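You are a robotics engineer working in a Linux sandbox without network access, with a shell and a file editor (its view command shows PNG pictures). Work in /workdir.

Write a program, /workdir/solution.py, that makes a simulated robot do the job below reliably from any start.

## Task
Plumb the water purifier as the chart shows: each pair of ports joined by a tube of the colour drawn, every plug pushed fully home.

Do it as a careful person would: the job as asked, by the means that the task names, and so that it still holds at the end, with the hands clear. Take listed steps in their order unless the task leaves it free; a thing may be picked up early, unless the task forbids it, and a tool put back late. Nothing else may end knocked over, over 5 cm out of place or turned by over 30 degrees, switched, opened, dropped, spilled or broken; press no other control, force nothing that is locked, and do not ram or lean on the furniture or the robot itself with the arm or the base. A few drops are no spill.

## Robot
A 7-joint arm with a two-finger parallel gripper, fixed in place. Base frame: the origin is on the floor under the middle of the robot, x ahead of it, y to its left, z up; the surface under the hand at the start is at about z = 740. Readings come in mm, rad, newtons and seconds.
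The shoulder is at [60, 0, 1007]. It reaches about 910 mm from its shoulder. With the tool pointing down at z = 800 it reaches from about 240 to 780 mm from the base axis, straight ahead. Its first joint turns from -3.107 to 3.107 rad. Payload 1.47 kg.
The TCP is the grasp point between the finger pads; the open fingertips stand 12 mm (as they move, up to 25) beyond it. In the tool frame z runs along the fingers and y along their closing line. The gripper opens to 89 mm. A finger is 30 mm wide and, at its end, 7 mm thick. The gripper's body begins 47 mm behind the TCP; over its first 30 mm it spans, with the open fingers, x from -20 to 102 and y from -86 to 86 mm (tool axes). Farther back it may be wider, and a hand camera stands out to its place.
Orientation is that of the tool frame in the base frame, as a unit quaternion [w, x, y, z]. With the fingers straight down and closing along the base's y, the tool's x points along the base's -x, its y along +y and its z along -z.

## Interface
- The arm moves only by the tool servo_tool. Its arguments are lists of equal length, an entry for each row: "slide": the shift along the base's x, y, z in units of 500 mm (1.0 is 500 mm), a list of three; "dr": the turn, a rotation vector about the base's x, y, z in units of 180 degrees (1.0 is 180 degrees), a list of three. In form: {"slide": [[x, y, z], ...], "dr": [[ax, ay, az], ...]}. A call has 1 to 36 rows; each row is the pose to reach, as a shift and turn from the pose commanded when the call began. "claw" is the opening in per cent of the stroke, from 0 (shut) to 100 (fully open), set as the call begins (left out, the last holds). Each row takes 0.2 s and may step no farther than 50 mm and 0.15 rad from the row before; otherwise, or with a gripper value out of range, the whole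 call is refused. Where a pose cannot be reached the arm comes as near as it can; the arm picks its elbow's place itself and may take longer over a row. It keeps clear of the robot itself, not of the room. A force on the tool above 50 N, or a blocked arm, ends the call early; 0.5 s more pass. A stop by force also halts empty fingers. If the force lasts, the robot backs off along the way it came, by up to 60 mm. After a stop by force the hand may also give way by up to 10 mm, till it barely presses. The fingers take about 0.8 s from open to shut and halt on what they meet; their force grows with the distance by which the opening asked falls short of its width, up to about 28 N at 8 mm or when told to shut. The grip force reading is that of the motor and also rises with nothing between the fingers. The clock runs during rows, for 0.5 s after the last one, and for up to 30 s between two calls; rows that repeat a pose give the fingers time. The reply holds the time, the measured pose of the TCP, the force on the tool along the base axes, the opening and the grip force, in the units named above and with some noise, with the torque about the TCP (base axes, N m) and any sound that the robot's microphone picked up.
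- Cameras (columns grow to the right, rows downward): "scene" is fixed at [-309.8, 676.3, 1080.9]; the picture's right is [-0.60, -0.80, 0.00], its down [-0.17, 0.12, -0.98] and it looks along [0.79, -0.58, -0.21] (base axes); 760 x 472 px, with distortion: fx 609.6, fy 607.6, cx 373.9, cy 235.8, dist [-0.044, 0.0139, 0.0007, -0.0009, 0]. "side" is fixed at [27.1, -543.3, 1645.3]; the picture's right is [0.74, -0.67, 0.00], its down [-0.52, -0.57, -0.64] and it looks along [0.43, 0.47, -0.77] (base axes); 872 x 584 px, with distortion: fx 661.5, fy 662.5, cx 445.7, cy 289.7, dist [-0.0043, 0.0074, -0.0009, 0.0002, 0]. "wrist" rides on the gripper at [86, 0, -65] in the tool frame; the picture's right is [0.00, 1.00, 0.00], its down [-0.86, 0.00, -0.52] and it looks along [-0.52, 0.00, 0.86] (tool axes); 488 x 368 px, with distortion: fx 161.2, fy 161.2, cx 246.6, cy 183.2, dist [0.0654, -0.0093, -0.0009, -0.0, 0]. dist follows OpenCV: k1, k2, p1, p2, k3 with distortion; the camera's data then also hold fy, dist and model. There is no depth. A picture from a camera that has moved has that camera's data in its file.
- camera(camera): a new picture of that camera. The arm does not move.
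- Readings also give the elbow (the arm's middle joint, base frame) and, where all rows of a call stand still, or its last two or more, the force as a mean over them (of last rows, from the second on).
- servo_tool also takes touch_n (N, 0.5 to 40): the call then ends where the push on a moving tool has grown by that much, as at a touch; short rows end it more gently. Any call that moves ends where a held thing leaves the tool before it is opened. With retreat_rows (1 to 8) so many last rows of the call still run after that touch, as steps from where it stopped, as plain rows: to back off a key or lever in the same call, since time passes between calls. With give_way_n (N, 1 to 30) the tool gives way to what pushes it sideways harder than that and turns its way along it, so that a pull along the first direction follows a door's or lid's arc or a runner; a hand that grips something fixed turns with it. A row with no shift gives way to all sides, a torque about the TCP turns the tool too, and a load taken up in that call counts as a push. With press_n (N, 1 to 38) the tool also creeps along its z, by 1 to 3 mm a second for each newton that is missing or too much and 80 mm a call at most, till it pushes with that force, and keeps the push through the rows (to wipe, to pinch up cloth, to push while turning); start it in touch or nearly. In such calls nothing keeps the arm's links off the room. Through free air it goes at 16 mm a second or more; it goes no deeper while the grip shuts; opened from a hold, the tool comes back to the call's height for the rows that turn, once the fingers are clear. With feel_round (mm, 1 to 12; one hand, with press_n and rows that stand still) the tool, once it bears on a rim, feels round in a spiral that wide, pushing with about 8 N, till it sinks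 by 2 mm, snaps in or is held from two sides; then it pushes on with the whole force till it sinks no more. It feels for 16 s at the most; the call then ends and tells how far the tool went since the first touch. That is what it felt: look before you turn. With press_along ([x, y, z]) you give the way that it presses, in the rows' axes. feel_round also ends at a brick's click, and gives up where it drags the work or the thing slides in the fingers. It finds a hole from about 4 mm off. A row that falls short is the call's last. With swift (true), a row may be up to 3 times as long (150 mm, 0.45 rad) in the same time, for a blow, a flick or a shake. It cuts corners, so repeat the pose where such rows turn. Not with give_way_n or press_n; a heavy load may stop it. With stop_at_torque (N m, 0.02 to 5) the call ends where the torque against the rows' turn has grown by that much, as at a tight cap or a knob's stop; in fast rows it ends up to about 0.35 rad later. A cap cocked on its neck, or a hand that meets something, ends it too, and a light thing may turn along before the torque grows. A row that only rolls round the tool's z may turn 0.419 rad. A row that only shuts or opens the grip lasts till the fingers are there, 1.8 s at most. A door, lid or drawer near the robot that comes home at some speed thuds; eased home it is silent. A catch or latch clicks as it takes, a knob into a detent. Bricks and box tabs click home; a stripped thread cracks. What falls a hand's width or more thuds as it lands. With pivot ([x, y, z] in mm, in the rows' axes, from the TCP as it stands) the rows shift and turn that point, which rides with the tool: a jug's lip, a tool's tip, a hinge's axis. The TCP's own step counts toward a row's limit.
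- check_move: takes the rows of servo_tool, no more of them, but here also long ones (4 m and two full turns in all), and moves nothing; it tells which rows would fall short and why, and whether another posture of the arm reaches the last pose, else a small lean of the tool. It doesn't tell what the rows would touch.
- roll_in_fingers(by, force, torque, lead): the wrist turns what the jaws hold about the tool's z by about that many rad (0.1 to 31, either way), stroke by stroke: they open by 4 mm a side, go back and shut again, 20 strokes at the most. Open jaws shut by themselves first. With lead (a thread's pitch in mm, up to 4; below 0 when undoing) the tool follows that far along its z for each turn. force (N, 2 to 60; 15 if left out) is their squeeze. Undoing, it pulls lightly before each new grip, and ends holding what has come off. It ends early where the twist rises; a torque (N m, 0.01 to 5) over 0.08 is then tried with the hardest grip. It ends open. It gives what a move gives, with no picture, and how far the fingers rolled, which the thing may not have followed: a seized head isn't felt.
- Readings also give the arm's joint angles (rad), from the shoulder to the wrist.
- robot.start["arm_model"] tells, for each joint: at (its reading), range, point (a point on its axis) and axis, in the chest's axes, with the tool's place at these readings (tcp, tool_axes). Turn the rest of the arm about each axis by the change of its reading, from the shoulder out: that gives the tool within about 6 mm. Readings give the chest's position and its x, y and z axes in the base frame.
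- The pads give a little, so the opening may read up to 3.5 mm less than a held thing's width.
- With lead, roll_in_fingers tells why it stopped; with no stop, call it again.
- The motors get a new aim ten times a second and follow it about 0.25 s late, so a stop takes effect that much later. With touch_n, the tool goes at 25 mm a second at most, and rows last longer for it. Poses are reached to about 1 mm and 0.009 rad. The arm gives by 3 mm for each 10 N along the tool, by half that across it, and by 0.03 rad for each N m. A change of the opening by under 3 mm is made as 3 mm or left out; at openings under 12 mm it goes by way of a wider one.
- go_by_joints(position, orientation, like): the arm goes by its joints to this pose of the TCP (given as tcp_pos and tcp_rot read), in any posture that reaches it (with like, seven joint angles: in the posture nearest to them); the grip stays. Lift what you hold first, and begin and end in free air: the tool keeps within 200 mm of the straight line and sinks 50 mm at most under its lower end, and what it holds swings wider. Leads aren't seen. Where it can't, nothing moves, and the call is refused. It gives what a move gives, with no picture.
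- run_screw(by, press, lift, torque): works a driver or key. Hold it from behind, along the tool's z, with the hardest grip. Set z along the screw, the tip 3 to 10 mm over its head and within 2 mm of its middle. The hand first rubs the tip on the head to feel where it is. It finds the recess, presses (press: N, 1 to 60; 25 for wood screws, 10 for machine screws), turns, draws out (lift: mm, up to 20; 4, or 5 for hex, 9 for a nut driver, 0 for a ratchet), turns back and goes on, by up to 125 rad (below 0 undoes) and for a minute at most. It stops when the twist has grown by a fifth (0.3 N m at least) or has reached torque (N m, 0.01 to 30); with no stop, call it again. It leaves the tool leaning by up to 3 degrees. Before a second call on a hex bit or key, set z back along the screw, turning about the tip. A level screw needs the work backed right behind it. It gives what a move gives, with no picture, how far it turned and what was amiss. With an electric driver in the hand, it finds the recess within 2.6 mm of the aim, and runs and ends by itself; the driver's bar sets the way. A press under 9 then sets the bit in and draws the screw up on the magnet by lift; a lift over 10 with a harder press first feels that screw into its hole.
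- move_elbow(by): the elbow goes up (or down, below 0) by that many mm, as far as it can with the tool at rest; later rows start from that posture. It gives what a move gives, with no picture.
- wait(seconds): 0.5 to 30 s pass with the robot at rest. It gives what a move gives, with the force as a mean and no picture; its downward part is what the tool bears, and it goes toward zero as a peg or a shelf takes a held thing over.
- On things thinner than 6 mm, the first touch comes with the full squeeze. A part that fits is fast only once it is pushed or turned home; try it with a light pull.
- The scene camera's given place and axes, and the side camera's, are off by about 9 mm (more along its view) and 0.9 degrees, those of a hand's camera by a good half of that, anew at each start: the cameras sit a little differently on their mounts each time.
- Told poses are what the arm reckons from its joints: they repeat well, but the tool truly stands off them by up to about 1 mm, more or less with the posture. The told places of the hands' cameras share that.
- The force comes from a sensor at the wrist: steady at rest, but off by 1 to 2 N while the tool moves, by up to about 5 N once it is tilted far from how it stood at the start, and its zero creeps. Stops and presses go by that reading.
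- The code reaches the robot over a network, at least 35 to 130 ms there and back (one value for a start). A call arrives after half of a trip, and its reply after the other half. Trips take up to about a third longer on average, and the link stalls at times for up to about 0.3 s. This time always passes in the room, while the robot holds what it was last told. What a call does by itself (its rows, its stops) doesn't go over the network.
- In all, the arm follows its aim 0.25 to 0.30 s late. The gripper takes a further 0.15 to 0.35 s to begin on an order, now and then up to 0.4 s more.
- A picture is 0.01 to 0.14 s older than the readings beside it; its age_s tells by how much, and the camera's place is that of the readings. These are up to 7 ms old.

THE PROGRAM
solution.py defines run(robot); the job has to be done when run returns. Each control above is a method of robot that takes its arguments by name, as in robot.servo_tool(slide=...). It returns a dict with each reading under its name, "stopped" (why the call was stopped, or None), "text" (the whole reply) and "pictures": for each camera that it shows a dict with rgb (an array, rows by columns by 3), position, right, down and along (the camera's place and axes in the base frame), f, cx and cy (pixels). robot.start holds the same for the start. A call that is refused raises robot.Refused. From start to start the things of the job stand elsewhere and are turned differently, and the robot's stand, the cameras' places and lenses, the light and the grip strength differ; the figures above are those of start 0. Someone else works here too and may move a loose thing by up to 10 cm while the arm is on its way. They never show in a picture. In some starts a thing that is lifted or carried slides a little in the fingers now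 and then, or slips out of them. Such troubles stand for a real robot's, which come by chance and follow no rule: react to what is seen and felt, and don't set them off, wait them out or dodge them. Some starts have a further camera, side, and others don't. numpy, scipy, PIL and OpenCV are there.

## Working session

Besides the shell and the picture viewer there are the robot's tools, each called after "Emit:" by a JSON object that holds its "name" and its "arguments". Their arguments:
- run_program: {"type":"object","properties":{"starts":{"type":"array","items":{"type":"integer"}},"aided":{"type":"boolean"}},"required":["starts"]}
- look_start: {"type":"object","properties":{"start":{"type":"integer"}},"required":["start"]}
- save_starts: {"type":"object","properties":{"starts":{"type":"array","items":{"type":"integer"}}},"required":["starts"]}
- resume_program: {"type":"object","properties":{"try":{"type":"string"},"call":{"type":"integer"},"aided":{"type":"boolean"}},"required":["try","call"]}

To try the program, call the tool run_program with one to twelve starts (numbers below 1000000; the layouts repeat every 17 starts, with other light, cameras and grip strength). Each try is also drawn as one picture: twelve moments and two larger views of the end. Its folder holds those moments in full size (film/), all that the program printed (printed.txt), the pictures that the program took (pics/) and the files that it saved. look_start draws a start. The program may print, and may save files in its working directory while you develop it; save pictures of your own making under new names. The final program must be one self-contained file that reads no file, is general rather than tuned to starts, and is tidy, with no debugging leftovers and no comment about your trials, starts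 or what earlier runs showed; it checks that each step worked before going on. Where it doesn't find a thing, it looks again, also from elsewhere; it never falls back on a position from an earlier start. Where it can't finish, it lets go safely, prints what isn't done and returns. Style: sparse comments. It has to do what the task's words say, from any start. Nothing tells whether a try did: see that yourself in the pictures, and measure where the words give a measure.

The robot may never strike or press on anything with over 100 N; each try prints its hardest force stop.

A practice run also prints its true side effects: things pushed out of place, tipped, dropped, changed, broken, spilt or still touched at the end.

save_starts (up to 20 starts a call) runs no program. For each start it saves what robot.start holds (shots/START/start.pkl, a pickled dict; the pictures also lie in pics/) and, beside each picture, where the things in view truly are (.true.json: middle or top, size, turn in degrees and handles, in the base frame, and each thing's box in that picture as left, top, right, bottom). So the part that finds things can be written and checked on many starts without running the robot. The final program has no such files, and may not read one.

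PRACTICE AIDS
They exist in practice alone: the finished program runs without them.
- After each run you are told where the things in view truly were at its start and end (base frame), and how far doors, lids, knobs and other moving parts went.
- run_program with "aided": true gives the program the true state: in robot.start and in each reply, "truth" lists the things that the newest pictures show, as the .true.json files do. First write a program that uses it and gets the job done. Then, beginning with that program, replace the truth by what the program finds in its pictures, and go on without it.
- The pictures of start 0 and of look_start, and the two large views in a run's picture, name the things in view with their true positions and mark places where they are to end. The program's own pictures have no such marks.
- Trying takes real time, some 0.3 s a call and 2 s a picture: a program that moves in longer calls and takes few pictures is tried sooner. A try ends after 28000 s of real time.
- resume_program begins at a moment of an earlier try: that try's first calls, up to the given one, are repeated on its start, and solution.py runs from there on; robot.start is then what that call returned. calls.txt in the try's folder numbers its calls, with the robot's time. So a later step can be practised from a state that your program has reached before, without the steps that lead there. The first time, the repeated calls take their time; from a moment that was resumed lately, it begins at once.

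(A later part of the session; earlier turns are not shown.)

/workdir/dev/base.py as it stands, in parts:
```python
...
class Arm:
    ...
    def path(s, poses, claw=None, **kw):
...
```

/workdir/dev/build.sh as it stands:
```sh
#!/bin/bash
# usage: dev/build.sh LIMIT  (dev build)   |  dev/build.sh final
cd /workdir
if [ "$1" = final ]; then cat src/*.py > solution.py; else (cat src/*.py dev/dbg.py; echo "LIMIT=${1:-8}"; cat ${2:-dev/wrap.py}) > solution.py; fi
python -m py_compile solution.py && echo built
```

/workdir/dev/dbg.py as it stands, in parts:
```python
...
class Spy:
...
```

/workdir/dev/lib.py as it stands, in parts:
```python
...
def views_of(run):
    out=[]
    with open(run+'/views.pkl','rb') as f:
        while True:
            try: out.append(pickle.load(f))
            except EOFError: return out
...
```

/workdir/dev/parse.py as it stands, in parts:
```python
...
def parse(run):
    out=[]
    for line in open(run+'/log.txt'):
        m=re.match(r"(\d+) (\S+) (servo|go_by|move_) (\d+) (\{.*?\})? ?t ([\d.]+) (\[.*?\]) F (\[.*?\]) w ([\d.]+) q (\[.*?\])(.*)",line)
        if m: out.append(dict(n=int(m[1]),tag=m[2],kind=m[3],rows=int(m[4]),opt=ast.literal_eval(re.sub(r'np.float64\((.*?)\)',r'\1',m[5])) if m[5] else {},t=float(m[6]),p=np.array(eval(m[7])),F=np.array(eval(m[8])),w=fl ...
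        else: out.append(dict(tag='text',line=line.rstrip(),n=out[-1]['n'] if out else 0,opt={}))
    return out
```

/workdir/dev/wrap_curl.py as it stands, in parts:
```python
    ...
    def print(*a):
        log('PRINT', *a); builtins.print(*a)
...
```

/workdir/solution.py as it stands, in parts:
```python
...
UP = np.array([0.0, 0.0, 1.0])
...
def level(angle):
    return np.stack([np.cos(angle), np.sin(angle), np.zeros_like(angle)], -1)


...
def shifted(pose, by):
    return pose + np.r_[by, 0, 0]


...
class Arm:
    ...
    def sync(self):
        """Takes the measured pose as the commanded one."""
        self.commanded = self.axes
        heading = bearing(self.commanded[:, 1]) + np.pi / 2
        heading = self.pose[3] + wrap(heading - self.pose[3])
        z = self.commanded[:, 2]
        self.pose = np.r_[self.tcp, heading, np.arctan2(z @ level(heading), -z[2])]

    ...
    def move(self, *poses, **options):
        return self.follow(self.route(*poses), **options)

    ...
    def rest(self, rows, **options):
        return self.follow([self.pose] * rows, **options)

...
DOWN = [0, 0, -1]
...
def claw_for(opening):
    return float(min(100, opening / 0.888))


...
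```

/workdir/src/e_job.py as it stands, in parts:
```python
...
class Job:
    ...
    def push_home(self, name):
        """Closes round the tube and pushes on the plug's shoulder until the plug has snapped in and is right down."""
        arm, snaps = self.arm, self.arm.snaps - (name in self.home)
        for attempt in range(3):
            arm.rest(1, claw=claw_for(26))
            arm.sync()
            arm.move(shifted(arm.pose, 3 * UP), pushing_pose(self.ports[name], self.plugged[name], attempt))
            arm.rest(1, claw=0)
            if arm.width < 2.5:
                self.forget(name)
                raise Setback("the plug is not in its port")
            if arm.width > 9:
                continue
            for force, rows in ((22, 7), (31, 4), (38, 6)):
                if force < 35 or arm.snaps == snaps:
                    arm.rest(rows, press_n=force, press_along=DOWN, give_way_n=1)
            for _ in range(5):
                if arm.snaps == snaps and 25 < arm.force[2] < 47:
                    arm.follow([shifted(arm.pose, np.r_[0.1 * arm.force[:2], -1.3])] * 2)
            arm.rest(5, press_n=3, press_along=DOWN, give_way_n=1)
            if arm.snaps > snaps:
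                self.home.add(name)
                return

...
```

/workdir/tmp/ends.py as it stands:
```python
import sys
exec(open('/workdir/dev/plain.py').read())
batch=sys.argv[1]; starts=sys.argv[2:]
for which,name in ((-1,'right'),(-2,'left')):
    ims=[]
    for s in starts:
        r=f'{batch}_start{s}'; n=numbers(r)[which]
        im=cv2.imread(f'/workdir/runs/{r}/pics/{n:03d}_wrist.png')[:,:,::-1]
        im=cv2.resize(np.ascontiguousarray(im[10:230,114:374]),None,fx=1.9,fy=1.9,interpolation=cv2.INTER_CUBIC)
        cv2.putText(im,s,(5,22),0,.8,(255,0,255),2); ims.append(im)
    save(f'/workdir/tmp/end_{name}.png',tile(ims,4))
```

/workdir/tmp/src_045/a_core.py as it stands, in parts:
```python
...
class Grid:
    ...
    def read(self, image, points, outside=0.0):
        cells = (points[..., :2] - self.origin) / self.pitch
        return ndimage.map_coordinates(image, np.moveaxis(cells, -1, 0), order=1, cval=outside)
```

```bash
cd /workdir && cat > tmp/zs.py <<'E'
exec(open('/workdir/dev/lib.py').read())
import collections
zs=[]
for r in sorted(glob.glob('runs/0[34]*')):
    if not os.path.exists(r+'/views.pkl'): continue
    L=views_of(r)
    z=[t['centre'][2] for l in L[-2:] for t in (l.get('truth') or []) if 'plug' in t['name'] and 808<t['centre'][2]<820]
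    zs+=z
print(sorted(collections.Counter(np.round(zs,1).tolist()).items()))
E
python tmp/zs.py; sed -n '/class Spy/,$p' dev/dbg.py | head -50
```

```text
[(812.0, 996), (813.0, 8)]
class Spy:
    def __init__(s, robot):
        s.r=robot; s.start=robot.start; s.Refused=robot.Refused; s.n=0; s.last=robot.start; s.pics=[]
        import sys; s.sys=sys
    def where(s):
        f=s.sys._getframe(2); names=[]
        while f and f.f_code.co_name!='run':
            if f.f_code.co_name not in ('follow','move','hurry','rest','look','<lambda>','call','<listcomp>'): names.append(f.f_code.co_name)
            f=f.f_back
        return names[0] if names else ''
    def __getattr__(s, name):
        def call(**kw):
            s.n+=1; w=s.where()
            try: o=getattr(s.r,name)(**kw)
            except s.Refused as e:
                log(s.n,w,name,'REFUSED',e); raise
            if name=='camera':
                d=dict(o['pictures'][kw['camera']]); d['rgb']=np.array(d['rgb'],np.uint8)
                rec=dict(n=s.n,tag=w,pic=d,tcp=s.last['tcp_pos'],rot=s.last['tcp_rot'],w=s.last['gripper_width'],truth=o.get('truth'),t=s.last['t'])
                with open('views.pkl','ab') as f: pickle.dump(rec,f)
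                log(s.n,w,'pic')
            elif name=='check_move': log(s.n,w,'check',o['text'][:300].replace('\n',' | '))
            else:
                s.last=o
                log(s.n,w,name[:5],len(kw.get('slide',[])),{k:v for k,v in kw.items() if k not in('slide','dr','press_along','swift','position','orientation','like')} or '','t',o['t'],np.round(o['tcp_pos'],1).tolist(),'F',o['force'],'w',o['gripper_width'],'q',np.round(o['joint angles'],2).tolist(),*[l[:110] for l in o['text'].split('\n') if l.split(':')[0] not in STD])
            return o
        return call

def _traced(f):
    def g(*a, **k):
        o = f(*a, **k); log('   ', f.__name__, *[np.round(x, 2).tolist() for x in (o if isinstance(o, tuple) else [o])]); return o
    return g
for _n in ('standing_tube', 'hanging_plug', 'held_plug', 'hole_beside', 'lying_plug'): globals()[_n] = _traced(globals()[_n])

def _told(name):
    f = getattr(Job, name)
    def g(*a, **k):
        o = f(*a, **k); log('   ', name, None if o is None else np.round(o[0] if isinstance(o, tuple) else o, 1)); return o
    setattr(Job, name, g)
for _n in ('tap', 'feel_for_mouth'): _told(_n)  # Job.tap
```

```bash
cd /workdir && cat > tmp/zs.py <<'E'
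exec(open('/workdir/dev/lib.py').read())
for r in sorted(glob.glob('runs/0[234]*')):
    if not os.path.exists(r+'/views.pkl'): continue
    L=views_of(r); seen={}
    for l in L:
        for t in (l.get('truth') or []):
            if 'plug' in t['name'] and 811.5<t['centre'][2]<814.5:
                key=min(seen,key=lambda k:np.hypot(k[0]-t['centre'][0],k[1]-t['centre'][1]),default=None)
                if key is None or np.hypot(key[0]-t['centre'][0],key[1]-t['centre'][1])>12: key=tuple(t['centre'][:2]); seen[key]=[]
                seen[key].append((l['n'],t['centre'][2]))
    for k,v in seen.items():
        if v[-1][1]>812.4: print(r,k,'first',v[0],'last',v[-1],len(v))
E
python tmp/zs.py
```

```text
runs/021_start56 (373.0, -34.0) first (166, 813.0) last (450, 813.0) 39
runs/024_start69 (330.0, 341.0) first (335, 812.0) last (1188, 813.0) 144
runs/024_start81 (311.0, 177.0) first (367, 813.0) last (546, 813.0) 29
runs/027_start115 (245.0, 175.0) first (1, 813.0) last (46, 813.0) 6
runs/028_start115 (245.0, 175.0) first (1, 813.0) last (1, 813.0) 1
runs/029_start115 (245.0, 175.0) first (1, 813.0) last (66, 813.0) 12
runs/030_start115 (245.0, 175.0) first (1, 813.0) last (61, 813.0) 2
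runs/031_start115 (245.0, 175.0) first (1, 813.0) last (30, 813.0) 3
runs/035_start111 (459.0, 156.0) first (705, 812.0) last (790, 813.0) 19
runs/035_start111 (441.0, 162.0) first (802, 813.0) last (836, 813.0) 12
runs/035_start111 (469.0, 179.0) first (844, 813.0) last (857, 813.0) 6
runs/035_start111 (441.0, 181.0) first (869, 813.0) last (882, 813.0) 6
runs/035_start111 (463.0, 195.0) first (890, 813.0) last (893, 813.0) 2
runs/036_start125 (417.0, 285.0) first (316, 813.0) last (591, 813.0) 30
```

```bash
cd /workdir && cat > dev/wrap_probe.py <<'E'

def run(robot):
    robot = Spy(robot)
    arm = Arm(robot)
    def tell(tag):
        o = robot.camera(camera="scene")
        builtins.print(tag, np.round(arm.tcp, 1), np.round(arm.force, 1), arm.width, 'snaps', arm.snaps,
              [t['centre'] for t in o.get('truth') or [] if 'plug' in t['name'] and np.hypot(t['centre'][0]-531, t['centre'][1]-221) < 15])
    builtins.print(robot.start['text'][:600])
    tell('start')
    for force, rows in ((3, 5), (22, 7), (31, 5), (38, 6), (3, 5)):
        arm.rest(rows, press_n=force, press_along=DOWN, give_way_n=1); tell(force)
    arm.rest(1, claw=claw_for(30)); arm.sync(); arm.move(shifted(arm.pose, 22 * UP + 32 * level(arm.pose[3]))); tell('free')
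E
dev/build.sh 8 dev/wrap_probe.py
```

```text
built
```

Emit:
{"name": "resume_program", "arguments": {"try": "045_start219", "call": 488, "aided": true}}

```text
start 219: the program ran to its end; ended at 756 s after 14 calls; force stops 1, the hardest at 50 N; side effects: none; picture: runs/046_start219/film.png
truly, at the start (base frame, mm): red tube middle [525.0, 320.0, 745.0]; red tube plug middle [401.0, 330.0, 747.0], turned -95.0 degrees; red tube plug middle [649.0, 309.0, 747.0], turned -95.0 degrees; white tube middle [469.0, -226.0, 745.0]; white tube plug middle [345.0, -222.0, 747.0], turned -92.0 degrees; white tube plug middle [594.0, -230.0, 747.0], turned -92.0 degrees; white tube middle [455.0, 347.0, 745.0]; white tube plug middle [331.0, 353.0, 747.0], turned -93.0 degrees; white tube plug middle [580.0, 341.0, 747.0], turned -93.0 degrees; white tube middle [598.0, 371.0, 745.0]; white tube plug middle [475.0, 386.0, 747.0], turned -97.0 degrees; white tube plug middle [722.0, 356.0, 747.0], turned -97.0 degrees; blue tube middle [641.0, -287.0, 745.0]; blue tube plug middle [518.0, -265.0, 747.0], turned -100.0 degrees; blue tube plug middle [763.0, -308.0, 747.0], turned -100.0 degrees; blue tube middle [529.0, 472.0, 745.0]
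truly, at the end (base frame, mm): red tube middle [367.0, 194.0, 879.0]; red tube plug middle [361.0, 228.0, 812.0], turned -162.0 degrees; red tube plug middle [372.0, 159.0, 812.0], turned 179.0 degrees; white tube middle [395.0, -95.0, 877.0]; white tube plug middle [432.0, -88.0, 812.0], turned -176.0 degrees; white tube plug middle [361.0, -85.0, 812.0], turned -5.0 degrees; white tube middle [521.0, 186.0, 879.0]; white tube plug middle [531.0, 220.0, 812.0], turned 160.0 degrees; white tube plug middle [512.0, 153.0, 812.0], turned -176.0 degrees; white tube middle [434.0, 191.0, 879.0]; white tube plug middle [427.0, 225.0, 812.0], turned 180.0 degrees; white tube plug middle [442.0, 156.0, 812.0], turned 180.0 degrees; blue tube middle [535.0, -100.0, 878.0]; blue tube plug middle [572.0, -93.0, 812.0], turned 172.0 degrees; blue tube plug middle [501.0, -91.0, 812.0], turned -3.0 degrees; blue tube middle [529.0, 472.0, 745.0]
t: 744.6
tcp_pos: [538.2, 233.9, 861.2]
tcp_rot: [0.109, 0.817, 0.542, -0.164]
force: [-2.4, -1.4, 48.3]
wrist_torque: [-0.43, 0.38, -0.03]
gripper_width: 5.2
finger_force: 26.7
joint angles: [0.468, 0.578, 0.11, 1.538, -0.288, 1.372, -0.496]
elbow: [238.9, 96.7, 1224.1]
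joints allow a turn about the tool's z of: [4.363, -2.793]
chest position: [-1.0, -0.5, 1007.0]
chest axes: [[1.0, 0.0, 0.0009], [0.0, 1.0, 0.0004], [-0.0009, -0.0004, 1.0]]
stops so far: 1, the hardest at 50 N
start [538.2 233.9 861.2] [-2.4 -1.4 48.3] 5.2 snaps 0 [[532.0, 222.0, 818.0]]
3 [534.3 230.4 856.4] [3.  1.4 3.4] 5.2 snaps 1 [[531.0, 220.0, 812.0]]
22 [536.2 232.1 854.6] [ 0.6  0.5 22.1] 5.2 snaps 1 [[531.0, 221.0, 812.0]]
31 [536.6 232.3 854.3] [ 0.4  1.1 29.3] 5.2 snaps 1 [[531.0, 221.0, 812.0]]
38 [536.6 232.9 853.9] [ 1.5  0.9 37.1] 5.2 snaps 1 [[531.0, 221.0, 812.0]]
3 [535.  231.8 855.3] [1.8 1.9 5.6] 5.2 snaps 1 [[531.0, 220.0, 812.0]]
free [545.4 259.4 872.9] [ 0.6  0.  -0.3] 30.0 snaps 1 [[531.0, 220.0, 812.0]]
```

Emit:
{"name": "resume_program", "arguments": {"try": "045_start219", "call": 489, "aided": true}}

```text
start 219: the program ran to its end; ended at 759 s after 14 calls; force stops 0; side effects: none; picture: runs/047_start219/film.png
truly, at the start (base frame, mm): red tube middle [525.0, 320.0, 745.0]; red tube plug middle [401.0, 330.0, 747.0], turned -95.0 degrees; red tube plug middle [649.0, 309.0, 747.0], turned -95.0 degrees; white tube middle [469.0, -226.0, 745.0]; white tube plug middle [345.0, -222.0, 747.0], turned -92.0 degrees; white tube plug middle [594.0, -230.0, 747.0], turned -92.0 degrees; white tube middle [455.0, 347.0, 745.0]; white tube plug middle [331.0, 353.0, 747.0], turned -93.0 degrees; white tube plug middle [580.0, 341.0, 747.0], turned -93.0 degrees; white tube middle [598.0, 371.0, 745.0]; white tube plug middle [475.0, 386.0, 747.0], turned -97.0 degrees; white tube plug middle [722.0, 356.0, 747.0], turned -97.0 degrees; blue tube middle [641.0, -287.0, 745.0]; blue tube plug middle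 [518.0, -265.0, 747.0], turned -100.0 degrees; blue tube plug middle [763.0, -308.0, 747.0], turned -100.0 degrees; blue tube middle [529.0, 472.0, 745.0]
truly, at the end (base frame, mm): red tube middle [367.0, 194.0, 879.0]; red tube plug middle [361.0, 228.0, 812.0], turned -162.0 degrees; red tube plug middle [372.0, 159.0, 812.0], turned 179.0 degrees; white tube middle [395.0, -95.0, 877.0]; white tube plug middle [432.0, -88.0, 812.0], turned -176.0 degrees; white tube plug middle [361.0, -85.0, 812.0], turned -5.0 degrees; white tube middle [521.0, 187.0, 879.0]; white tube plug middle [531.0, 220.0, 812.0], turned 158.0 degrees; white tube plug middle [512.0, 153.0, 812.0], turned -176.0 degrees; white tube middle [434.0, 191.0, 879.0]; white tube plug middle [427.0, 225.0, 812.0], turned -180.0 degrees; white tube plug middle [442.0, 156.0, 812.0], turned 180.0 degrees; blue tube middle [535.0, -100.0, 878.0]; blue tube plug middle [572.0, -93.0, 812.0], turned 172.0 degrees; blue tube plug middle [501.0, -91.0, 812.0], turned -3.0 degrees; blue tube middle [529.0, 472.0, 745.0]
t: 746.2
tcp_pos: [534.1, 229.9, 858.0]
tcp_rot: [0.107, 0.813, 0.543, -0.178]
force: [3.8, 1.7, 2.9]
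mean force: [4.07, 1.65, 13.01]
wrist_torque: [-0.09, 0.03, 0.01]
gripper_width: 5.2
finger_force: 28.2
joint angles: [0.464, 0.585, 0.11, 1.536, -0.284, 1.396, -0.506]
elbow: [240.8, 96.9, 1223.0]
joints allow a turn about the tool's z of: [4.363, -2.793]
chest position: [0.1, -0.1, 1007.0]
chest axes: [[1.0, 0.0, 0.0], [0.0, 1.0, 0.0], [0.0, 0.0, 1.0]]
heard: snap
stops so far: 1, the hardest at 50 N
start [534.1 229.9 858. ] [3.8 1.7 2.9] 5.2 snaps 0 [[531.0, 220.0, 813.0]]
3 [534.4 230.7 857.9] [2.1 1.7 2.5] 5.2 snaps 0 [[531.0, 221.0, 813.0]]
22 [536.4 232.4 854.6] [-1.5 -0.4 22.3] 5.2 snaps 0 [[532.0, 221.0, 812.0]]
31 [536.7 232.6 854.3] [ 0.2  0.9 29.5] 5.2 snaps 0 [[531.0, 221.0, 812.0]]
38 [536.7 233.  853.9] [ 1.   0.4 37.5] 5.2 snaps 0 [[531.0, 221.0, 812.0]]
3 [535.2 232.1 855.2] [2.8 1.3 5.8] 5.2 snaps 0 [[531.0, 220.0, 812.0]]
free [545.1 260.5 872.9] [ 0.5  0.3 -0.5] 30.0 snaps 0 [[531.0, 220.0, 812.0]]
```

```bash
cd /workdir && python - <<'E'
p='src/e_job.py'; s=open(p).read()
def rep(a,b):
    global s
    assert s.count(a)==1,(s.count(a),a); s=s.replace(a,b)
rep('''            arm.rest(5, press_n=3, press_along=DOWN, give_way_n=1)
            if arm.snaps > snaps:
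''','''            under_load = arm.snaps
            arm.rest(5, press_n=3, press_along=DOWN, give_way_n=1)
            if arm.snaps > under_load:
                # A plug that snaps in as the push eases stops a little short.
                for force, rows in ((26, 8), (3, 5)):
                    arm.rest(rows, press_n=force, press_along=DOWN, give_way_n=1)
            if arm.snaps > snaps:
''')
open(p,'w').write(s)
E
dev/build.sh final && python - <<'E'
import ast,re,collections
src=open('/workdir/solution.py').read(); t=ast.parse(src)
words=collections.Counter(re.findall(r'[A-Za-z_]\w*',src))
names=set()
for n in ast.walk(t):
    if isinstance(n,(ast.FunctionDef,ast.ClassDef)): names.add(n.name)
    elif isinstance(n,ast.Name) and isinstance(n.ctx,ast.Store): names.add(n.id)
    elif isinstance(n,ast.Attribute) and isinstance(n.ctx,ast.Store): names.add(n.attr)
    elif isinstance(n,ast.alias): names.add(n.asname or n.name)
print('used once:',[n for n in names if words[n]<2])
for f in ast.walk(t):
    if isinstance(f,ast.FunctionDef):
        st={n.id for n in ast.walk(f) if isinstance(n,ast.Name) and isinstance(n.ctx,ast.Store)}|{a.arg for a in f.args.args}
        ld={n.id for n in ast.walk(f) if isinstance(n,ast.Name) and isinstance(n.ctx,ast.Load)}
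        if st-ld-{'_','self'}: print(f.name,st-ld-{'_','self'})
print('longest line',max(map(len,src.split('\n'))),'lines',src.count('\n'))
E
grep -n "open(\|pickle\|truth\|imwrite\|print(\|sleep" solution.py; grep -n "^ *#" solution.py | cut -c1-150; head -14 solution.py
```

```text
built
used once: ['read', 'minimize']
longest line 131 lines 1672
396:            print("looking again:", setback)
970:                print("a plug has come out of", name)
1618:        print("retrying:", setback)
1665:                print("not done: the {} tube from {} to {}".format(*link))
1672:        print("the job is not done:", setback)
260:# Where these ports stand on the purifier's plate: ahead of its middle + 1j * to the left of it.
449:# Stations along a plug, from the sleeve's middle toward the tip: place, offset, map, weight.
897:# The chart: colour, the port that takes the first plug, the port that takes the second.
902:# The tube at the first port of each pair would bar the hand's way to the second.
905:# A plug is held by the fingers' corner, slanting across them, so that it can be both
906:# lifted off the table and pushed straight down.
916:# The point of the fingers that bears on a plug's shoulder, and their tilt: flat, or with an edge.
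921:# Ways to raise a plug from the table: whether it turns at once, and how far ahead and outward it moves.
923:# A free plug that hangs straight down can be taken with the hand turned by any of these angles.
954:    # The purifier stands loose on the table
978:    # Moving about
1042:    # Choosing a tube
1192:    # Taking a lying tube
1314:    # Plugging in
1415:                # A plug that snaps in as the push eases stops a little short.
1462:    # The second plug
1615:    # The whole job
"""Plumbs the water purifier: eight tubes, each plug seated in its port and pushed home.

A pose is [x, y, z, heading, tilt]: the hand's camera lies toward `heading`, and the fingers
lean that way by `tilt`. Lengths are in mm, angles in rad.
"""
import collections
import itertools

import cv2
import numpy as np
from scipy import ndimage
from scipy.optimize import least_squares, minimize
from scipy.spatial.transform import Rotation
```

```bash
cd /workdir && grep -n "\bread\b" -B4 -A8 src/*.py | cut -c1-170; sed -n 1,20p src/b_ports.py | cut -c1-160
```

```text
src/a_core.py-246-    def at(self, cells):
src/a_core.py-247-        xy = self.origin + np.asarray(cells) * self.pitch
src/a_core.py-248-        return np.concatenate([xy, np.full(xy.shape[:-1] + (1,), self.z)], -1)
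src/a_core.py-249-
src/a_core.py:250:    def read(self, image, points, outside=0.0):
src/a_core.py-251-        cells = (points[..., :2] - self.origin) / self.pitch
src/a_core.py-252-        return ndimage.map_coordinates(image, np.moveaxis(cells, -1, 0), order=1, cval=outside)
src/a_core.py-253-
src/a_core.py-254-
PORT_ROWS = (("SUPPLY", "PUMP IN", "PUMP OUT", "FAUCET"),
             ("SEDIMENT IN", "CARBON OUT", "MEMBRANE IN", "TASTE OUT"),
             ("SEDIMENT OUT", "CARBON IN", "MEMBRANE OUT", "TASTE IN"),
             ("DRAIN", "RESTRICTOR OUT", "WASTE", "RESTRICTOR IN"))
PORTS = sum(PORT_ROWS, ())
# Where these ports stand on the purifier's plate: ahead of its middle + 1j * to the left of it.
PORT_PATTERN = np.array([-118 + 190j, -52 + 190j, 52 + 190j, 118 + 190j,
                         -105 + 122j, -35 + 122j, 35 + 122j, 105 + 122j,
                         -105 - 122j, -35 - 122j, 35 - 122j, 105 - 122j,
                         -105 - 195j, -22 - 195j, 35 - 168j, 112 - 195j])
POST_HEIGHT = 67.0
TABLE_ABOUT = 740.0


def find_holes(view, centre, half_x, half_y):
    """Port holes at the height of `centre`: dark spots within an evenly light ring."""
    grid = Grid(centre, half_x, half_y, 0.8)
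    shade = view.sample(view.rgb, grid.points).min(-1)
    seen = ndimage.minimum_filter(view.sample(view.clear, grid.points), 21) > 0.9
    offsets = np.moveaxis(np.indices((23, 23)) - 11, 0, -1) * grid.pitch
```

```bash
cd /workdir && python - <<'E'
p='src/a_core.py'; s=open(p).read()
a='''
    def read(self, image, points, outside=0.0):
        cells = (points[..., :2] - self.origin) / self.pitch
        return ndimage.map_coordinates(image, np.moveaxis(cells, -1, 0), order=1, cval=outside)
'''
assert s.count(a)==1; s=s.replace(a,'').replace('import least_squares, minimize','import least_squares'); open(p,'w').write(s)
E
dev/build.sh final && diff tmp/solution_045.py solution.py; rm -rf tmp/src_048 && cp -r src tmp/src_048 && cp solution.py tmp/solution_048.py && md5sum solution.py
```

```text
built
12c12
< from scipy.optimize import least_squares, minimize
---
> from scipy.optimize import least_squares
250,253d249
<     def read(self, image, points, outside=0.0):
<         cells = (points[..., :2] - self.origin) / self.pitch
<         return ndimage.map_coordinates(image, np.moveaxis(cells, -1, 0), order=1, cval=outside)
< 
1411a1408
>             under_load = arm.snaps
1412a1410,1413
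>             if arm.snaps > under_load:
>                 # A plug that snaps in as the push eases stops a little short.
>                 for force, rows in ((26, 8), (3, 5)):
>                     arm.rest(rows, press_n=force, press_along=DOWN, give_way_n=1)
c958108978a0809c3d6471767dc102cc  solution.py
```

Emit:
{"name": "run_program", "arguments": {"starts": [223,224,225,226,227,228,229,230,231,232,233,234]}}

```text
start 223: the program ran to its end; ended at 812 s after 520 calls; force stops 3, the hardest at 50 N; side effects: none; picture: runs/048_start223/film.png
truly, at the start (base frame, mm): red tube middle [404.0, 420.0, 745.0]; red tube plug middle [280.0, 416.0, 747.0], turned -89.0 degrees; red tube plug middle [529.0, 423.0, 747.0], turned -89.0 degrees; white tube middle [411.0, -129.0, 745.0]; white tube plug middle [287.0, -123.0, 747.0], turned -93.0 degrees; white tube plug middle [536.0, -136.0, 747.0], turned -93.0 degrees; white tube middle [415.0, 472.0, 745.0]; white tube plug middle [291.0, 466.0, 747.0], turned -87.0 degrees; white tube plug middle [540.0, 477.0, 747.0], turned -87.0 degrees; white tube middle [483.0, 564.0, 748.0]; white tube plug middle [370.0, 616.0, 747.0], turned -117.0 degrees; white tube plug middle [598.0, 515.0, 747.0], turned -112.0 degrees; blue tube middle [444.0, -168.0, 745.0]; blue tube plug middle [319.0, -165.0, 747.0], turned -91.0 degrees; blue tube plug middle [568.0, -172.0, 747.0], turned -92.0 degrees; blue tube middle [430.0, 568.0, 745.0]
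truly, at the end (base frame, mm): red tube middle [254.0, 283.0, 879.0]; red tube plug middle [244.0, 316.0, 812.0], turned -156.0 degrees; red tube plug middle [262.0, 249.0, 812.0], turned -174.0 degrees; white tube middle [316.0, 1.0, 878.0]; white tube plug middle [351.0, 12.0, 812.0], turned -176.0 degrees; white tube plug middle [281.0, 6.0, 812.0], turned 5.0 degrees; white tube middle [321.0, 289.0, 879.0]; white tube plug middle [309.0, 322.0, 812.0], turned -156.0 degrees; white tube plug middle [332.0, 255.0, 812.0], turned -172.0 degrees; white tube middle [405.0, 296.0, 879.0]; white tube plug middle [413.0, 330.0, 812.0], turned 132.0 degrees; white tube plug middle [401.0, 260.0, 812.0], turned -152.0 degrees; blue tube middle [455.0, 12.0, 878.0]; blue tube plug middle [491.0, 23.0, 812.0], turned -176.0 degrees; blue tube plug middle [420.0, 17.0, 812.0], turned 4.0 degrees; blue tube middle [474.0, 301.0, 879.0]

start 224: the program ran to its end; ended at 1245 s after 863 calls; force stops 1, the hardest at 50 N; side effects: none; picture: runs/048_start224/film.png
truly, at the start (base frame, mm): red tube middle [481.0, 220.0, 745.0]; red tube plug middle [357.0, 228.0, 747.0], turned -94.0 degrees; red tube plug middle [605.0, 211.0, 747.0], turned -94.0 degrees; white tube middle [544.0, -325.0, 745.0]; white tube plug middle [420.0, -336.0, 747.0], turned -85.0 degrees; white tube plug middle [668.0, -314.0, 747.0], turned -85.0 degrees; white tube middle [562.0, 229.0, 745.0]; white tube plug middle [438.0, 242.0, 747.0], turned -96.0 degrees; white tube plug middle [686.0, 216.0, 747.0], turned -96.0 degrees; white tube middle [485.0, 365.0, 747.0]; white tube plug middle [370.0, 319.0, 747.0], turned -68.0 degrees; white tube plug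 middle [598.0, 419.0, 747.0], turned -58.0 degrees; blue tube middle [618.0, -358.0, 745.0]; blue tube plug middle [494.0, -358.0, 747.0], turned -90.0 degrees; blue tube plug middle [743.0, -358.0, 747.0], turned -90.0 degrees; blue tube middle [592.0, 397.0, 745.0]
truly, at the end (base frame, mm): red tube middle [411.0, 107.0, 879.0]; red tube plug middle [403.0, 140.0, 812.0], turned -161.0 degrees; red tube plug middle [419.0, 72.0, 812.0], turned -174.0 degrees; white tube middle [463.0, -179.0, 877.0]; white tube plug middle [498.0, -169.0, 812.0], turned -174.0 degrees; white tube plug middle [428.0, -171.0, 812.0], turned 2.0 degrees; white tube middle [481.0, 108.0, 879.0]; white tube plug middle [469.0, 143.0, 812.0], turned 153.0 degrees; white tube plug middle [489.0, 75.0, 812.0], turned -129.0 degrees; white tube middle [564.0, 112.0, 879.0]; white tube plug middle [573.0, 146.0, 812.0], turned 92.0 degrees; white tube plug middle [559.0, 77.0, 812.0], turned -109.0 degrees; blue tube middle [603.0, -173.0, 878.0]; blue tube plug middle [638.0, -164.0, 812.0], turned 175.0 degrees; blue tube plug middle [567.0, -166.0, 812.0], turned 5.0 degrees; blue tube middle [632.0, 115.0, 879.0]
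retrying: the plug did not go in

start 225: the program ran to its end; ended at 851 s after 550 calls; force stops 3, the hardest at 50 N; side effects: none; picture: runs/048_start225/film.png
truly, at the start (base frame, mm): red tube middle [533.0, 273.0, 745.0]; red tube plug middle [409.0, 280.0, 747.0], turned -93.0 degrees; red tube plug middle [657.0, 267.0, 747.0], turned -93.0 degrees; white tube middle [501.0, -278.0, 745.0]; white tube plug middle [376.0, -282.0, 747.0], turned -88.0 degrees; white tube plug middle [625.0, -275.0, 747.0], turned -88.0 degrees; white tube middle [465.0, 297.0, 745.0]; white tube plug middle [341.0, 301.0, 747.0], turned -92.0 degrees; white tube plug middle [590.0, 294.0, 747.0], turned -92.0 degrees; white tube middle [584.0, 331.0, 745.0]; white tube plug middle [459.0, 332.0, 747.0], turned -91.0 degrees; white tube plug middle [708.0, 329.0, 747.0], turned -91.0 degrees; blue tube middle [585.0, -369.0, 745.0]; blue tube plug middle [472.0, -421.0, 747.0], turned -65.0 degrees; blue tube plug middle [700.0, -321.0, 747.0], turned -68.0 degrees; blue tube middle [616.0, 414.0, 745.0]
truly, at the end (base frame, mm): red tube middle [420.0, 175.0, 879.0]; red tube plug middle [415.0, 209.0, 812.0], turned -167.0 degrees; red tube plug middle [424.0, 140.0, 812.0], turned 180.0 degrees; white tube middle [440.0, -113.0, 878.0]; white tube plug middle [476.0, -108.0, 812.0], turned 169.0 degrees; white tube plug middle [406.0, -103.0, 812.0], turned -5.0 degrees; white tube middle [575.0, 164.0, 879.0]; white tube plug middle [585.0, 197.0, 812.0], turned -179.0 degrees; white tube plug middle [563.0, 130.0, 812.0], turned 179.0 degrees; white tube middle [488.0, 170.0, 879.0]; white tube plug middle [481.0, 205.0, 812.0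], turned -160.0 degrees; white tube plug middle [493.0, 135.0, 812.0], turned 179.0 degrees; blue tube middle [579.0, -124.0, 878.0]; blue tube plug middle [616.0, -118.0, 812.0], turned 176.0 degrees; blue tube plug middle [546.0, -113.0, 812.0], turned -8.0 degrees; blue tube middle [643.0, 160.0, 879.0]
retrying: a move ended early: stopped in row 5: the held thing left the tool; the commanded pose is now the measured one

start 226: the program ran to its end; ended at 841 s after 560 calls; force stops 2, the hardest at 50 N; side effects: none; picture: runs/048_start226/film.png
truly, at the start (base frame, mm): red tube middle [512.0, 369.0, 745.0]; red tube plug middle [388.0, 378.0, 747.0], turned -94.0 degrees; red tube plug middle [636.0, 360.0, 747.0], turned -94.0 degrees; white tube middle [586.0, -170.0, 745.0]; white tube plug middle [462.0, -177.0, 747.0], turned -87.0 degrees; white tube plug middle [711.0, -163.0, 747.0], turned -87.0 degrees; white tube middle [517.0, 414.0, 745.0]; white tube plug middle [392.0, 410.0, 747.0], turned -88.0 degrees; white tube plug middle [641.0, 417.0, 747.0], turned -88.0 degrees; white tube middle [569.0, 461.0, 745.0]; white tube plug middle [444.0, 457.0, 747.0], turned -89.0 degrees; white tube plug middle [693.0, 463.0, 747.0], turned -89.0 degrees; blue tube middle [526.0, -209.0, 745.0]; blue tube plug middle [402.0, -216.0, 747.0], turned -87.0 degrees; blue tube plug middle [650.0, -201.0, 747.0], turned -87.0 degrees; blue tube middle [585.0, 509.0, 745.0]
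truly, at the end (base frame, mm): red tube middle [372.0, 245.0, 879.0]; red tube plug middle [365.0, 279.0, 812.0], turned -156.0 degrees; red tube plug middle [377.0, 210.0, 812.0], turned -177.0 degrees; white tube middle [406.0, -43.0, 878.0]; white tube plug middle [443.0, -35.0, 812.0], turned 172.0 degrees; white tube plug middle [372.0, -34.0, 812.0], turned -5.0 degrees; white tube middle [526.0, 242.0, 879.0]; white tube plug middle [535.0, 275.0, 812.0], turned 177.0 degrees; white tube plug middle [517.0, 207.0, 812.0], turned 180.0 degrees; white tube middle [438.0, 244.0, 879.0]; white tube plug middle [431.0, 277.0, 812.0], turned 175.0 degrees; white tube plug middle [447.0, 208.0, 812.0], turned -179.0 degrees; blue tube middle [546.0, -46.0, 877.0]; blue tube plug middle [583.0, -38.0, 812.0], turned -167.0 degrees; blue tube plug middle [512.0, -37.0, 812.0], turned -23.0 degrees; blue tube middle [595.0, 241.0, 879.0]

start 227: the program ran to its end; ended at 863 s after 584 calls; force stops 1, the hardest at 50 N; side effects: none; picture: runs/048_start227/film.png
truly, at the start (base frame, mm): red tube middle [442.0, 421.0, 745.0]; red tube plug middle [317.0, 429.0, 747.0], turned -94.0 degrees; red tube plug middle [566.0, 412.0, 747.0], turned -94.0 degrees; white tube middle [534.0, -117.0, 745.0]; white tube plug middle [413.0, -145.0, 747.0], turned -77.0 degrees; white tube plug middle [655.0, -87.0, 747.0], turned -76.0 degrees; white tube middle [435.0, 463.0, 745.0]; white tube plug middle [310.0, 467.0, 747.0], turned -92.0 degrees; white tube plug middle [559.0, 458.0, 747.0], turned -92.0 degrees; white tube middle [481.0, 517.0, 745.0]; white tube plug middle [357.0, 506.0, 747.0], turned -85.0 degrees; white tube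 plug middle [605.0, 528.0, 747.0], turned -85.0 degrees; blue tube middle [469.0, -91.0, 745.0]; blue tube plug middle [344.0, -91.0, 747.0], turned -90.0 degrees; blue tube plug middle [593.0, -90.0, 747.0], turned -89.0 degrees; blue tube middle [412.0, 607.0, 745.0]
truly, at the end (base frame, mm): red tube middle [342.0, 321.0, 879.0]; red tube plug middle [347.0, 286.0, 812.0], turned -5.0 degrees; red tube plug middle [336.0, 355.0, 812.0], turned 27.0 degrees; white tube middle [373.0, 34.0, 878.0]; white tube plug middle [410.0, 40.0, 812.0], turned 172.0 degrees; white tube plug middle [339.0, 43.0, 812.0], turned -2.0 degrees; white tube middle [411.0, 319.0, 879.0]; white tube plug middle [402.0, 353.0, 812.0], turned -151.0 degrees; white tube plug middle [417.0, 284.0, 812.0], turned 179.0 degrees; white tube middle [497.0, 316.0, 879.0]; white tube plug middle [506.0, 350.0, 812.0], turned -177.0 degrees; white tube plug middle [487.0, 282.0, 812.0], turned -180.0 degrees; blue tube middle [513.0, 29.0, 878.0]; blue tube plug middle [550.0, 36.0, 812.0], turned 180.0 degrees; blue tube plug middle [479.0, 38.0, 812.0], turned -2.0 degrees; blue tube middle [566.0, 314.0, 879.0]

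start 228: the program ran to its end; ended at 833 s after 590 calls; force stops 4, the hardest at 50 N; side effects: none; picture: runs/048_start228/film.png
truly, at the start (base frame, mm): red tube middle [484.0, 266.0, 745.0]; red tube plug middle [359.0, 259.0, 747.0], turned -87.0 degrees; red tube plug middle [608.0, 272.0, 747.0], turned -87.0 degrees; white tube middle [552.0, -275.0, 745.0]; white tube plug middle [428.0, -286.0, 747.0], turned -85.0 degrees; white tube plug middle [676.0, -264.0, 747.0], turned -85.0 degrees; white tube middle [435.0, 315.0, 745.0]; white tube plug middle [310.0, 314.0, 747.0], turned -90.0 degrees; white tube plug middle [559.0, 316.0, 747.0], turned -90.0 degrees; white tube middle [553.0, 382.0, 745.0]; white tube plug middle [429.0, 374.0, 747.0], turned -86.0 degrees; white tube plug middle [677.0, 389.0, 747.0], turned -86.0 degrees; blue tube middle [443.0, -313.0, 745.0]; blue tube plug middle [320.0, -325.0, 747.0], turned -84.0 degrees; blue tube plug middle [567.0, -301.0, 747.0], turned -85.0 degrees; blue tube middle [433.0, 417.0, 745.0]
truly, at the end (base frame, mm): red tube middle [373.0, 158.0, 879.0]; red tube plug middle [368.0, 193.0, 812.0], turned -164.0 degrees; red tube plug middle [378.0, 124.0, 812.0], turned 179.0 degrees; white tube middle [400.0, -129.0, 878.0]; white tube plug middle [437.0, -123.0, 812.0], turned 177.0 degrees; white tube plug middle [366.0, -120.0, 812.0], turned -3.0 degrees; white tube middle [527.0, 152.0, 879.0]; white tube plug middle [538.0, 185.0, 812.0], turned 152.0 degrees; white tube plug middle [518.0, 117.0, 812.0], turned 179.0 degrees; white tube middle [442.0, 156.0, 879.0]; white tube plug middle [434.0, 190.0, 812.0], turned -155.0 degrees; white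 tube plug middle [448.0, 120.0, 812.0], turned 178.0 degrees; blue tube middle [540.0, -136.0, 878.0]; blue tube plug middle [577.0, -129.0, 812.0], turned 179.0 degrees; blue tube plug middle [506.0, -126.0, 812.0], turned 0.0 degrees; blue tube middle [596.0, 149.0, 879.0]

start 229: the program ran to its end; ended at 914 s after 623 calls; force stops 0; side effects: none; picture: runs/048_start229/film.png
truly, at the start (base frame, mm): red tube middle [518.0, 310.0, 745.0]; red tube plug middle [394.0, 320.0, 747.0], turned -95.0 degrees; red tube plug middle [642.0, 299.0, 747.0], turned -95.0 degrees; white tube middle [563.0, -227.0, 745.0]; white tube plug middle [439.0, -217.0, 747.0], turned -95.0 degrees; white tube plug middle [687.0, -237.0, 747.0], turned -95.0 degrees; white tube middle [584.0, 380.0, 745.0]; white tube plug middle [462.0, 355.0, 747.0], turned -78.0 degrees; white tube plug middle [706.0, 405.0, 747.0], turned -78.0 degrees; white tube middle [482.0, 399.0, 745.0]; white tube plug middle [360.0, 378.0, 747.0], turned -80.0 degrees; white tube plug middle [605.0, 420.0, 747.0], turned -80.0 degrees; blue tube middle [506.0, -273.0, 745.0]; blue tube plug middle [382.0, -262.0, 747.0], turned -95.0 degrees; blue tube plug middle [630.0, -284.0, 747.0], turned -95.0 degrees; blue tube middle [515.0, 511.0, 745.0]
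truly, at the end (base frame, mm): red tube middle [378.0, 197.0, 879.0]; red tube plug middle [371.0, 230.0, 812.0], turned -160.0 degrees; red tube plug middle [385.0, 163.0, 812.0], turned -174.0 degrees; white tube middle [426.0, -89.0, 878.0]; white tube plug middle [461.0, -79.0, 812.0], turned -177.0 degrees; white tube plug middle [391.0, -81.0, 812.0], turned 3.0 degrees; white tube middle [532.0, 201.0, 879.0]; white tube plug middle [541.0, 235.0, 812.0], turned 162.0 degrees; white tube plug middle [525.0, 166.0, 812.0], turned -175.0 degrees; white tube middle [447.0, 199.0, 879.0]; white tube plug middle [437.0, 232.0, 812.0], turned -146.0 degrees; white tube plug middle [456.0, 164.0, 812.0], turned -178.0 degrees; blue tube middle [565.0, -85.0, 878.0]; blue tube plug middle [601.0, -76.0, 812.0], turned 173.0 degrees; blue tube plug middle [531.0, -78.0, 812.0], turned 4.0 degrees; blue tube middle [601.0, 202.0, 879.0]

start 230: the program ran to its end; ended at 847 s after 573 calls; force stops 3, the hardest at 50 N; side effects: none; picture: runs/048_start230/film.png
truly, at the start (base frame, mm): red tube middle [653.0, 230.0, 745.0]; red tube plug middle [536.0, 190.0, 747.0], turned -72.0 degrees; red tube plug middle [768.0, 278.0, 747.0], turned -67.0 degrees; white tube middle [585.0, -316.0, 745.0]; white tube plug middle [460.0, -316.0, 747.0], turned -90.0 degrees; white tube plug middle [709.0, -317.0, 747.0], turned -90.0 degrees; white tube middle [604.0, 295.0, 749.0]; white tube plug middle [482.0, 271.0, 747.0], turned 101.0 degrees; white tube plug middle [725.0, 326.0, 747.0], turned 102.0 degrees; white tube middle [658.0, 253.0, 748.0]; white tube plug middle [595.0, 361.0, 747.0], turned -153.0 degrees; white tube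 plug middle [717.0, 143.0, 749.0], turned -156.0 degrees; blue tube middle [613.0, -371.0, 745.0]; blue tube plug middle [488.0, -376.0, 747.0], turned -87.0 degrees; blue tube plug middle [737.0, -365.0, 747.0], turned -87.0 degrees; blue tube middle [600.0, 377.0, 745.0]
truly, at the end (base frame, mm): red tube middle [437.0, 113.0, 879.0]; red tube plug middle [430.0, 146.0, 812.0], turned 159.0 degrees; red tube plug middle [446.0, 78.0, 812.0], turned -127.0 degrees; white tube middle [490.0, -172.0, 878.0]; white tube plug middle [526.0, -162.0, 812.0], turned 177.0 degrees; white tube plug middle [456.0, -165.0, 812.0], turned 4.0 degrees; white tube middle [530.0, 119.0, 868.0]; white tube plug middle [496.0, 149.0, 812.0], turned 85.0 degrees; white tube plug middle [516.0, 81.0, 812.0], turned -65.0 degrees; white tube middle [594.0, 119.0, 879.0]; white tube plug middle [586.0, 84.0, 812.0], turned 22.0 degrees; white tube plug middle [601.0, 153.0, 812.0], turned -2.0 degrees; blue tube middle [631.0, -166.0, 877.0]; blue tube plug middle [666.0, -157.0, 812.0], turned 179.0 degrees; blue tube plug middle [596.0, -160.0, 812.0], turned 4.0 degrees; blue tube middle [662.0, 121.0, 879.0]

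start 231: the program ran to its end; ended at 1699 s after 1186 calls; force stops 5, the hardest at 50 N; side effects: none; picture: runs/048_start231/film.png
truly, at the start (base frame, mm): red tube middle [432.0, 414.0, 745.0]; red tube plug middle [308.0, 414.0, 747.0], turned -90.0 degrees; red tube plug middle [557.0, 413.0, 747.0], turned -90.0 degrees; white tube middle [546.0, -115.0, 745.0]; white tube plug middle [423.0, -95.0, 747.0], turned -99.0 degrees; white tube plug middle [669.0, -135.0, 747.0], turned -99.0 degrees; white tube middle [520.0, 470.0, 745.0]; white tube plug middle [396.0, 482.0, 747.0], turned -96.0 degrees; white tube plug middle [644.0, 457.0, 747.0], turned -96.0 degrees; white tube middle [495.0, 514.0, 745.0]; white tube plug middle [372.0, 528.0, 747.0], turned -96.0 degrees; white tube plug middle [619.0, 500.0, 747.0], turned -96.0 degrees; blue tube middle [448.0, -136.0, 745.0]; blue tube plug middle [331.0, -94.0, 747.0], turned -110.0 degrees; blue tube plug middle [565.0, -178.0, 747.0], turned -110.0 degrees; blue tube middle [494.0, 613.0, 745.0]
truly, at the end (base frame, mm): red tube middle [409.0, 318.0, 879.0]; red tube plug middle [399.0, 351.0, 812.0], turned -113.0 degrees; red tube plug middle [411.0, 283.0, 812.0], turned 131.0 degrees; white tube middle [443.0, 31.0, 878.0]; white tube plug middle [479.0, 39.0, 812.0], turned -177.0 degrees; white tube plug middle [408.0, 39.0, 812.0], turned -3.0 degrees; white tube middle [474.0, 317.0, 879.0]; white tube plug middle [465.0, 351.0, 812.0], turned -156.0 degrees; white tube plug middle [481.0, 282.0, 812.0], turned -178.0 degrees; white tube middle [561.0, 317.0, 879.0]; white tube plug middle [569.0, 350.0, 812.0], turned -166.0 degrees; white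 tube plug middle [551.0, 281.0, 812.0], turned -180.0 degrees; blue tube middle [583.0, 29.0, 878.0]; blue tube plug middle [548.0, 38.0, 812.0], turned 176.0 degrees; blue tube plug middle [619.0, 37.0, 812.0], turned 1.0 degrees; blue tube middle [631.0, 316.0, 879.0]
retrying: the plug did not go in

start 232: the program ran to its end; ended at 887 s after 593 calls; force stops 2, the hardest at 50 N; side effects: none; picture: runs/048_start232/film.png
truly, at the start (base frame, mm): red tube middle [502.0, 358.0, 745.0]; red tube plug middle [377.0, 352.0, 747.0], turned -87.0 degrees; red tube plug middle [626.0, 364.0, 747.0], turned -87.0 degrees; white tube middle [517.0, -191.0, 745.0]; white tube plug middle [394.0, -173.0, 747.0], turned -98.0 degrees; white tube plug middle [640.0, -210.0, 747.0], turned -99.0 degrees; white tube middle [553.0, 417.0, 745.0]; white tube plug middle [431.0, 392.0, 747.0], turned -78.0 degrees; white tube plug middle [675.0, 443.0, 747.0], turned -78.0 degrees; white tube middle [525.0, 474.0, 745.0]; white tube plug middle [401.0, 471.0, 747.0], turned -89.0 degrees; white tube plug middle [650.0, 476.0, 747.0], turned -89.0 degrees; blue tube middle [444.0, -201.0, 745.0]; blue tube plug middle [322.0, -175.0, 747.0], turned -102.0 degrees; blue tube plug middle [566.0, -228.0, 747.0], turned -102.0 degrees; blue tube middle [440.0, 525.0, 745.0]
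truly, at the end (base frame, mm): red tube middle [349.0, 238.0, 879.0]; red tube plug middle [343.0, 272.0, 812.0], turned -167.0 degrees; red tube plug middle [355.0, 203.0, 812.0], turned -177.0 degrees; white tube middle [384.0, -49.0, 878.0]; white tube plug middle [421.0, -42.0, 812.0], turned 174.0 degrees; white tube plug middle [350.0, -40.0, 812.0], turned -1.0 degrees; white tube middle [504.0, 236.0, 879.0]; white tube plug middle [513.0, 269.0, 812.0], turned 166.0 degrees; white tube plug middle [495.0, 201.0, 812.0], turned -180.0 degrees; white tube middle [416.0, 237.0, 879.0]; white tube plug middle [409.0, 271.0, 812.0], turned 179.0 degrees; white tube plug middle [425.0, 202.0, 812.0], turned -177.0 degrees; blue tube middle [524.0, -51.0, 878.0]; blue tube plug middle [561.0, -44.0, 812.0], turned 171.0 degrees; blue tube plug middle [490.0, -43.0, 812.0], turned 2.0 degrees; blue tube middle [571.0, 234.0, 879.0]

start 233: the program ran to its end; ended at 959 s after 584 calls; force stops 4, the hardest at 50 N; side effects: none; picture: runs/048_start233/film.png
truly, at the start (base frame, mm): red tube middle [535.0, 345.0, 745.0]; red tube plug middle [411.0, 346.0, 747.0], turned -90.0 degrees; red tube plug middle [660.0, 345.0, 747.0], turned -90.0 degrees; white tube middle [555.0, -323.0, 748.0]; white tube plug middle [565.0, -199.0, 747.0], turned -97.0 degrees; white tube plug middle [537.0, -446.0, 747.0], turned 163.0 degrees; white tube middle [578.0, 415.0, 745.0]; white tube plug middle [454.0, 401.0, 747.0], turned -83.0 degrees; white tube plug middle [702.0, 429.0, 747.0], turned -84.0 degrees; white tube middle [508.0, 426.0, 745.0]; white tube plug middle [384.0, 411.0, 747.0], turned -83.0 degrees; white tube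 plug middle [631.0, 441.0, 747.0], turned -83.0 degrees; blue tube middle [636.0, -313.0, 751.0]; blue tube plug middle [619.0, -436.0, 747.0], turned -9.0 degrees; blue tube plug middle [653.0, -190.0, 747.0], turned -7.0 degrees; blue tube middle [531.0, 554.0, 745.0]
truly, at the end (base frame, mm): red tube middle [462.0, 237.0, 879.0]; red tube plug middle [471.0, 203.0, 812.0], turned 1.0 degrees; red tube plug middle [453.0, 270.0, 812.0], turned 23.0 degrees; white tube middle [522.0, -42.0, 878.0]; white tube plug middle [558.0, -35.0, 812.0], turned -67.0 degrees; white tube plug middle [487.0, -40.0, 812.0], turned -109.0 degrees; white tube middle [531.0, 242.0, 879.0]; white tube plug middle [519.0, 275.0, 812.0], turned -150.0 degrees; white tube plug middle [541.0, 208.0, 812.0], turned -175.0 degrees; white tube middle [618.0, 247.0, 879.0]; white tube plug middle [623.0, 282.0, 812.0], turned -165.0 degrees; white tube plug middle [611.0, 213.0, 812.0], turned -179.0 degrees; blue tube middle [662.0, -35.0, 878.0]; blue tube plug middle [697.0, -26.0, 812.0], turned 149.0 degrees; blue tube plug middle [627.0, -31.0, 812.0], turned 29.0 degrees; blue tube middle [687.0, 253.0, 879.0]

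start 234: the program ran to its end; ended at 916 s after 624 calls; force stops 5, the hardest at 50 N; side effects: none; picture: runs/048_start234/film.png
truly, at the start (base frame, mm): red tube middle [459.0, 279.0, 745.0]; red tube plug middle [334.0, 281.0, 747.0], turned -91.0 degrees; red tube plug middle [583.0, 277.0, 747.0], turned -91.0 degrees; white tube middle [437.0, -279.0, 745.0]; white tube plug middle [313.0, -287.0, 747.0], turned -87.0 degrees; white tube plug middle [561.0, -272.0, 747.0], turned -87.0 degrees; white tube middle [351.0, 301.0, 745.0]; white tube plug middle [231.0, 271.0, 747.0], turned -76.0 degrees; white tube plug middle [472.0, 332.0, 747.0], turned -76.0 degrees; white tube middle [475.0, 389.0, 745.0]; white tube plug middle [351.0, 390.0, 747.0], turned -91.0 degrees; white tube plug middle [600.0, 393.0, 747.0], turned -87.0 degrees; blue tube middle [480.0, -335.0, 745.0]; blue tube plug middle [356.0, -350.0, 747.0], turned -81.0 degrees; blue tube plug middle [604.0, -330.0, 747.0], turned -90.0 degrees; blue tube middle [508.0, 422.0, 745.0]
truly, at the end (base frame, mm): red tube middle [253.0, 142.0, 879.0]; red tube plug middle [245.0, 175.0, 812.0], turned -160.0 degrees; red tube plug middle [261.0, 107.0, 812.0], turned -157.0 degrees; white tube middle [307.0, -144.0, 877.0]; white tube plug middle [343.0, -133.0, 812.0], turned -175.0 degrees; white tube plug middle [273.0, -137.0, 812.0], turned -12.0 degrees; white tube middle [322.0, 145.0, 879.0]; white tube plug middle [311.0, 178.0, 812.0], turned -149.0 degrees; white tube plug middle [331.0, 110.0, 812.0], turned -173.0 degrees; white tube middle [406.0, 149.0, 879.0]; white tube plug middle [415.0, 183.0, 812.0], turned 135.0 degrees; white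 tube plug middle [401.0, 113.0, 812.0], turned -151.0 degrees; blue tube middle [447.0, -137.0, 878.0]; blue tube plug middle [483.0, -127.0, 812.0], turned 172.0 degrees; blue tube plug middle [412.0, -130.0, 812.0], turned 9.0 degrees; blue tube middle [475.0, 152.0, 879.0]
retrying: the arm cannot follow the way to the port
```

```bash
cd /workdir && md5sum solution.py runs/048_start234/solution.py; python tmp/ends.py 048 223 224 225 226 227 228 229 230 231 232 233 234; cat runs/048_start2*/printed.txt
```

```text
c958108978a0809c3d6471767dc102cc  solution.py
c958108978a0809c3d6471767dc102cc  runs/048_start234/solution.py
retrying: the plug did not go in
retrying: a move ended early: stopped in row 5: the held thing left the tool; the commanded pose is now the measured one
retrying: the plug did not go in
retrying: the arm cannot follow the way to the port
```

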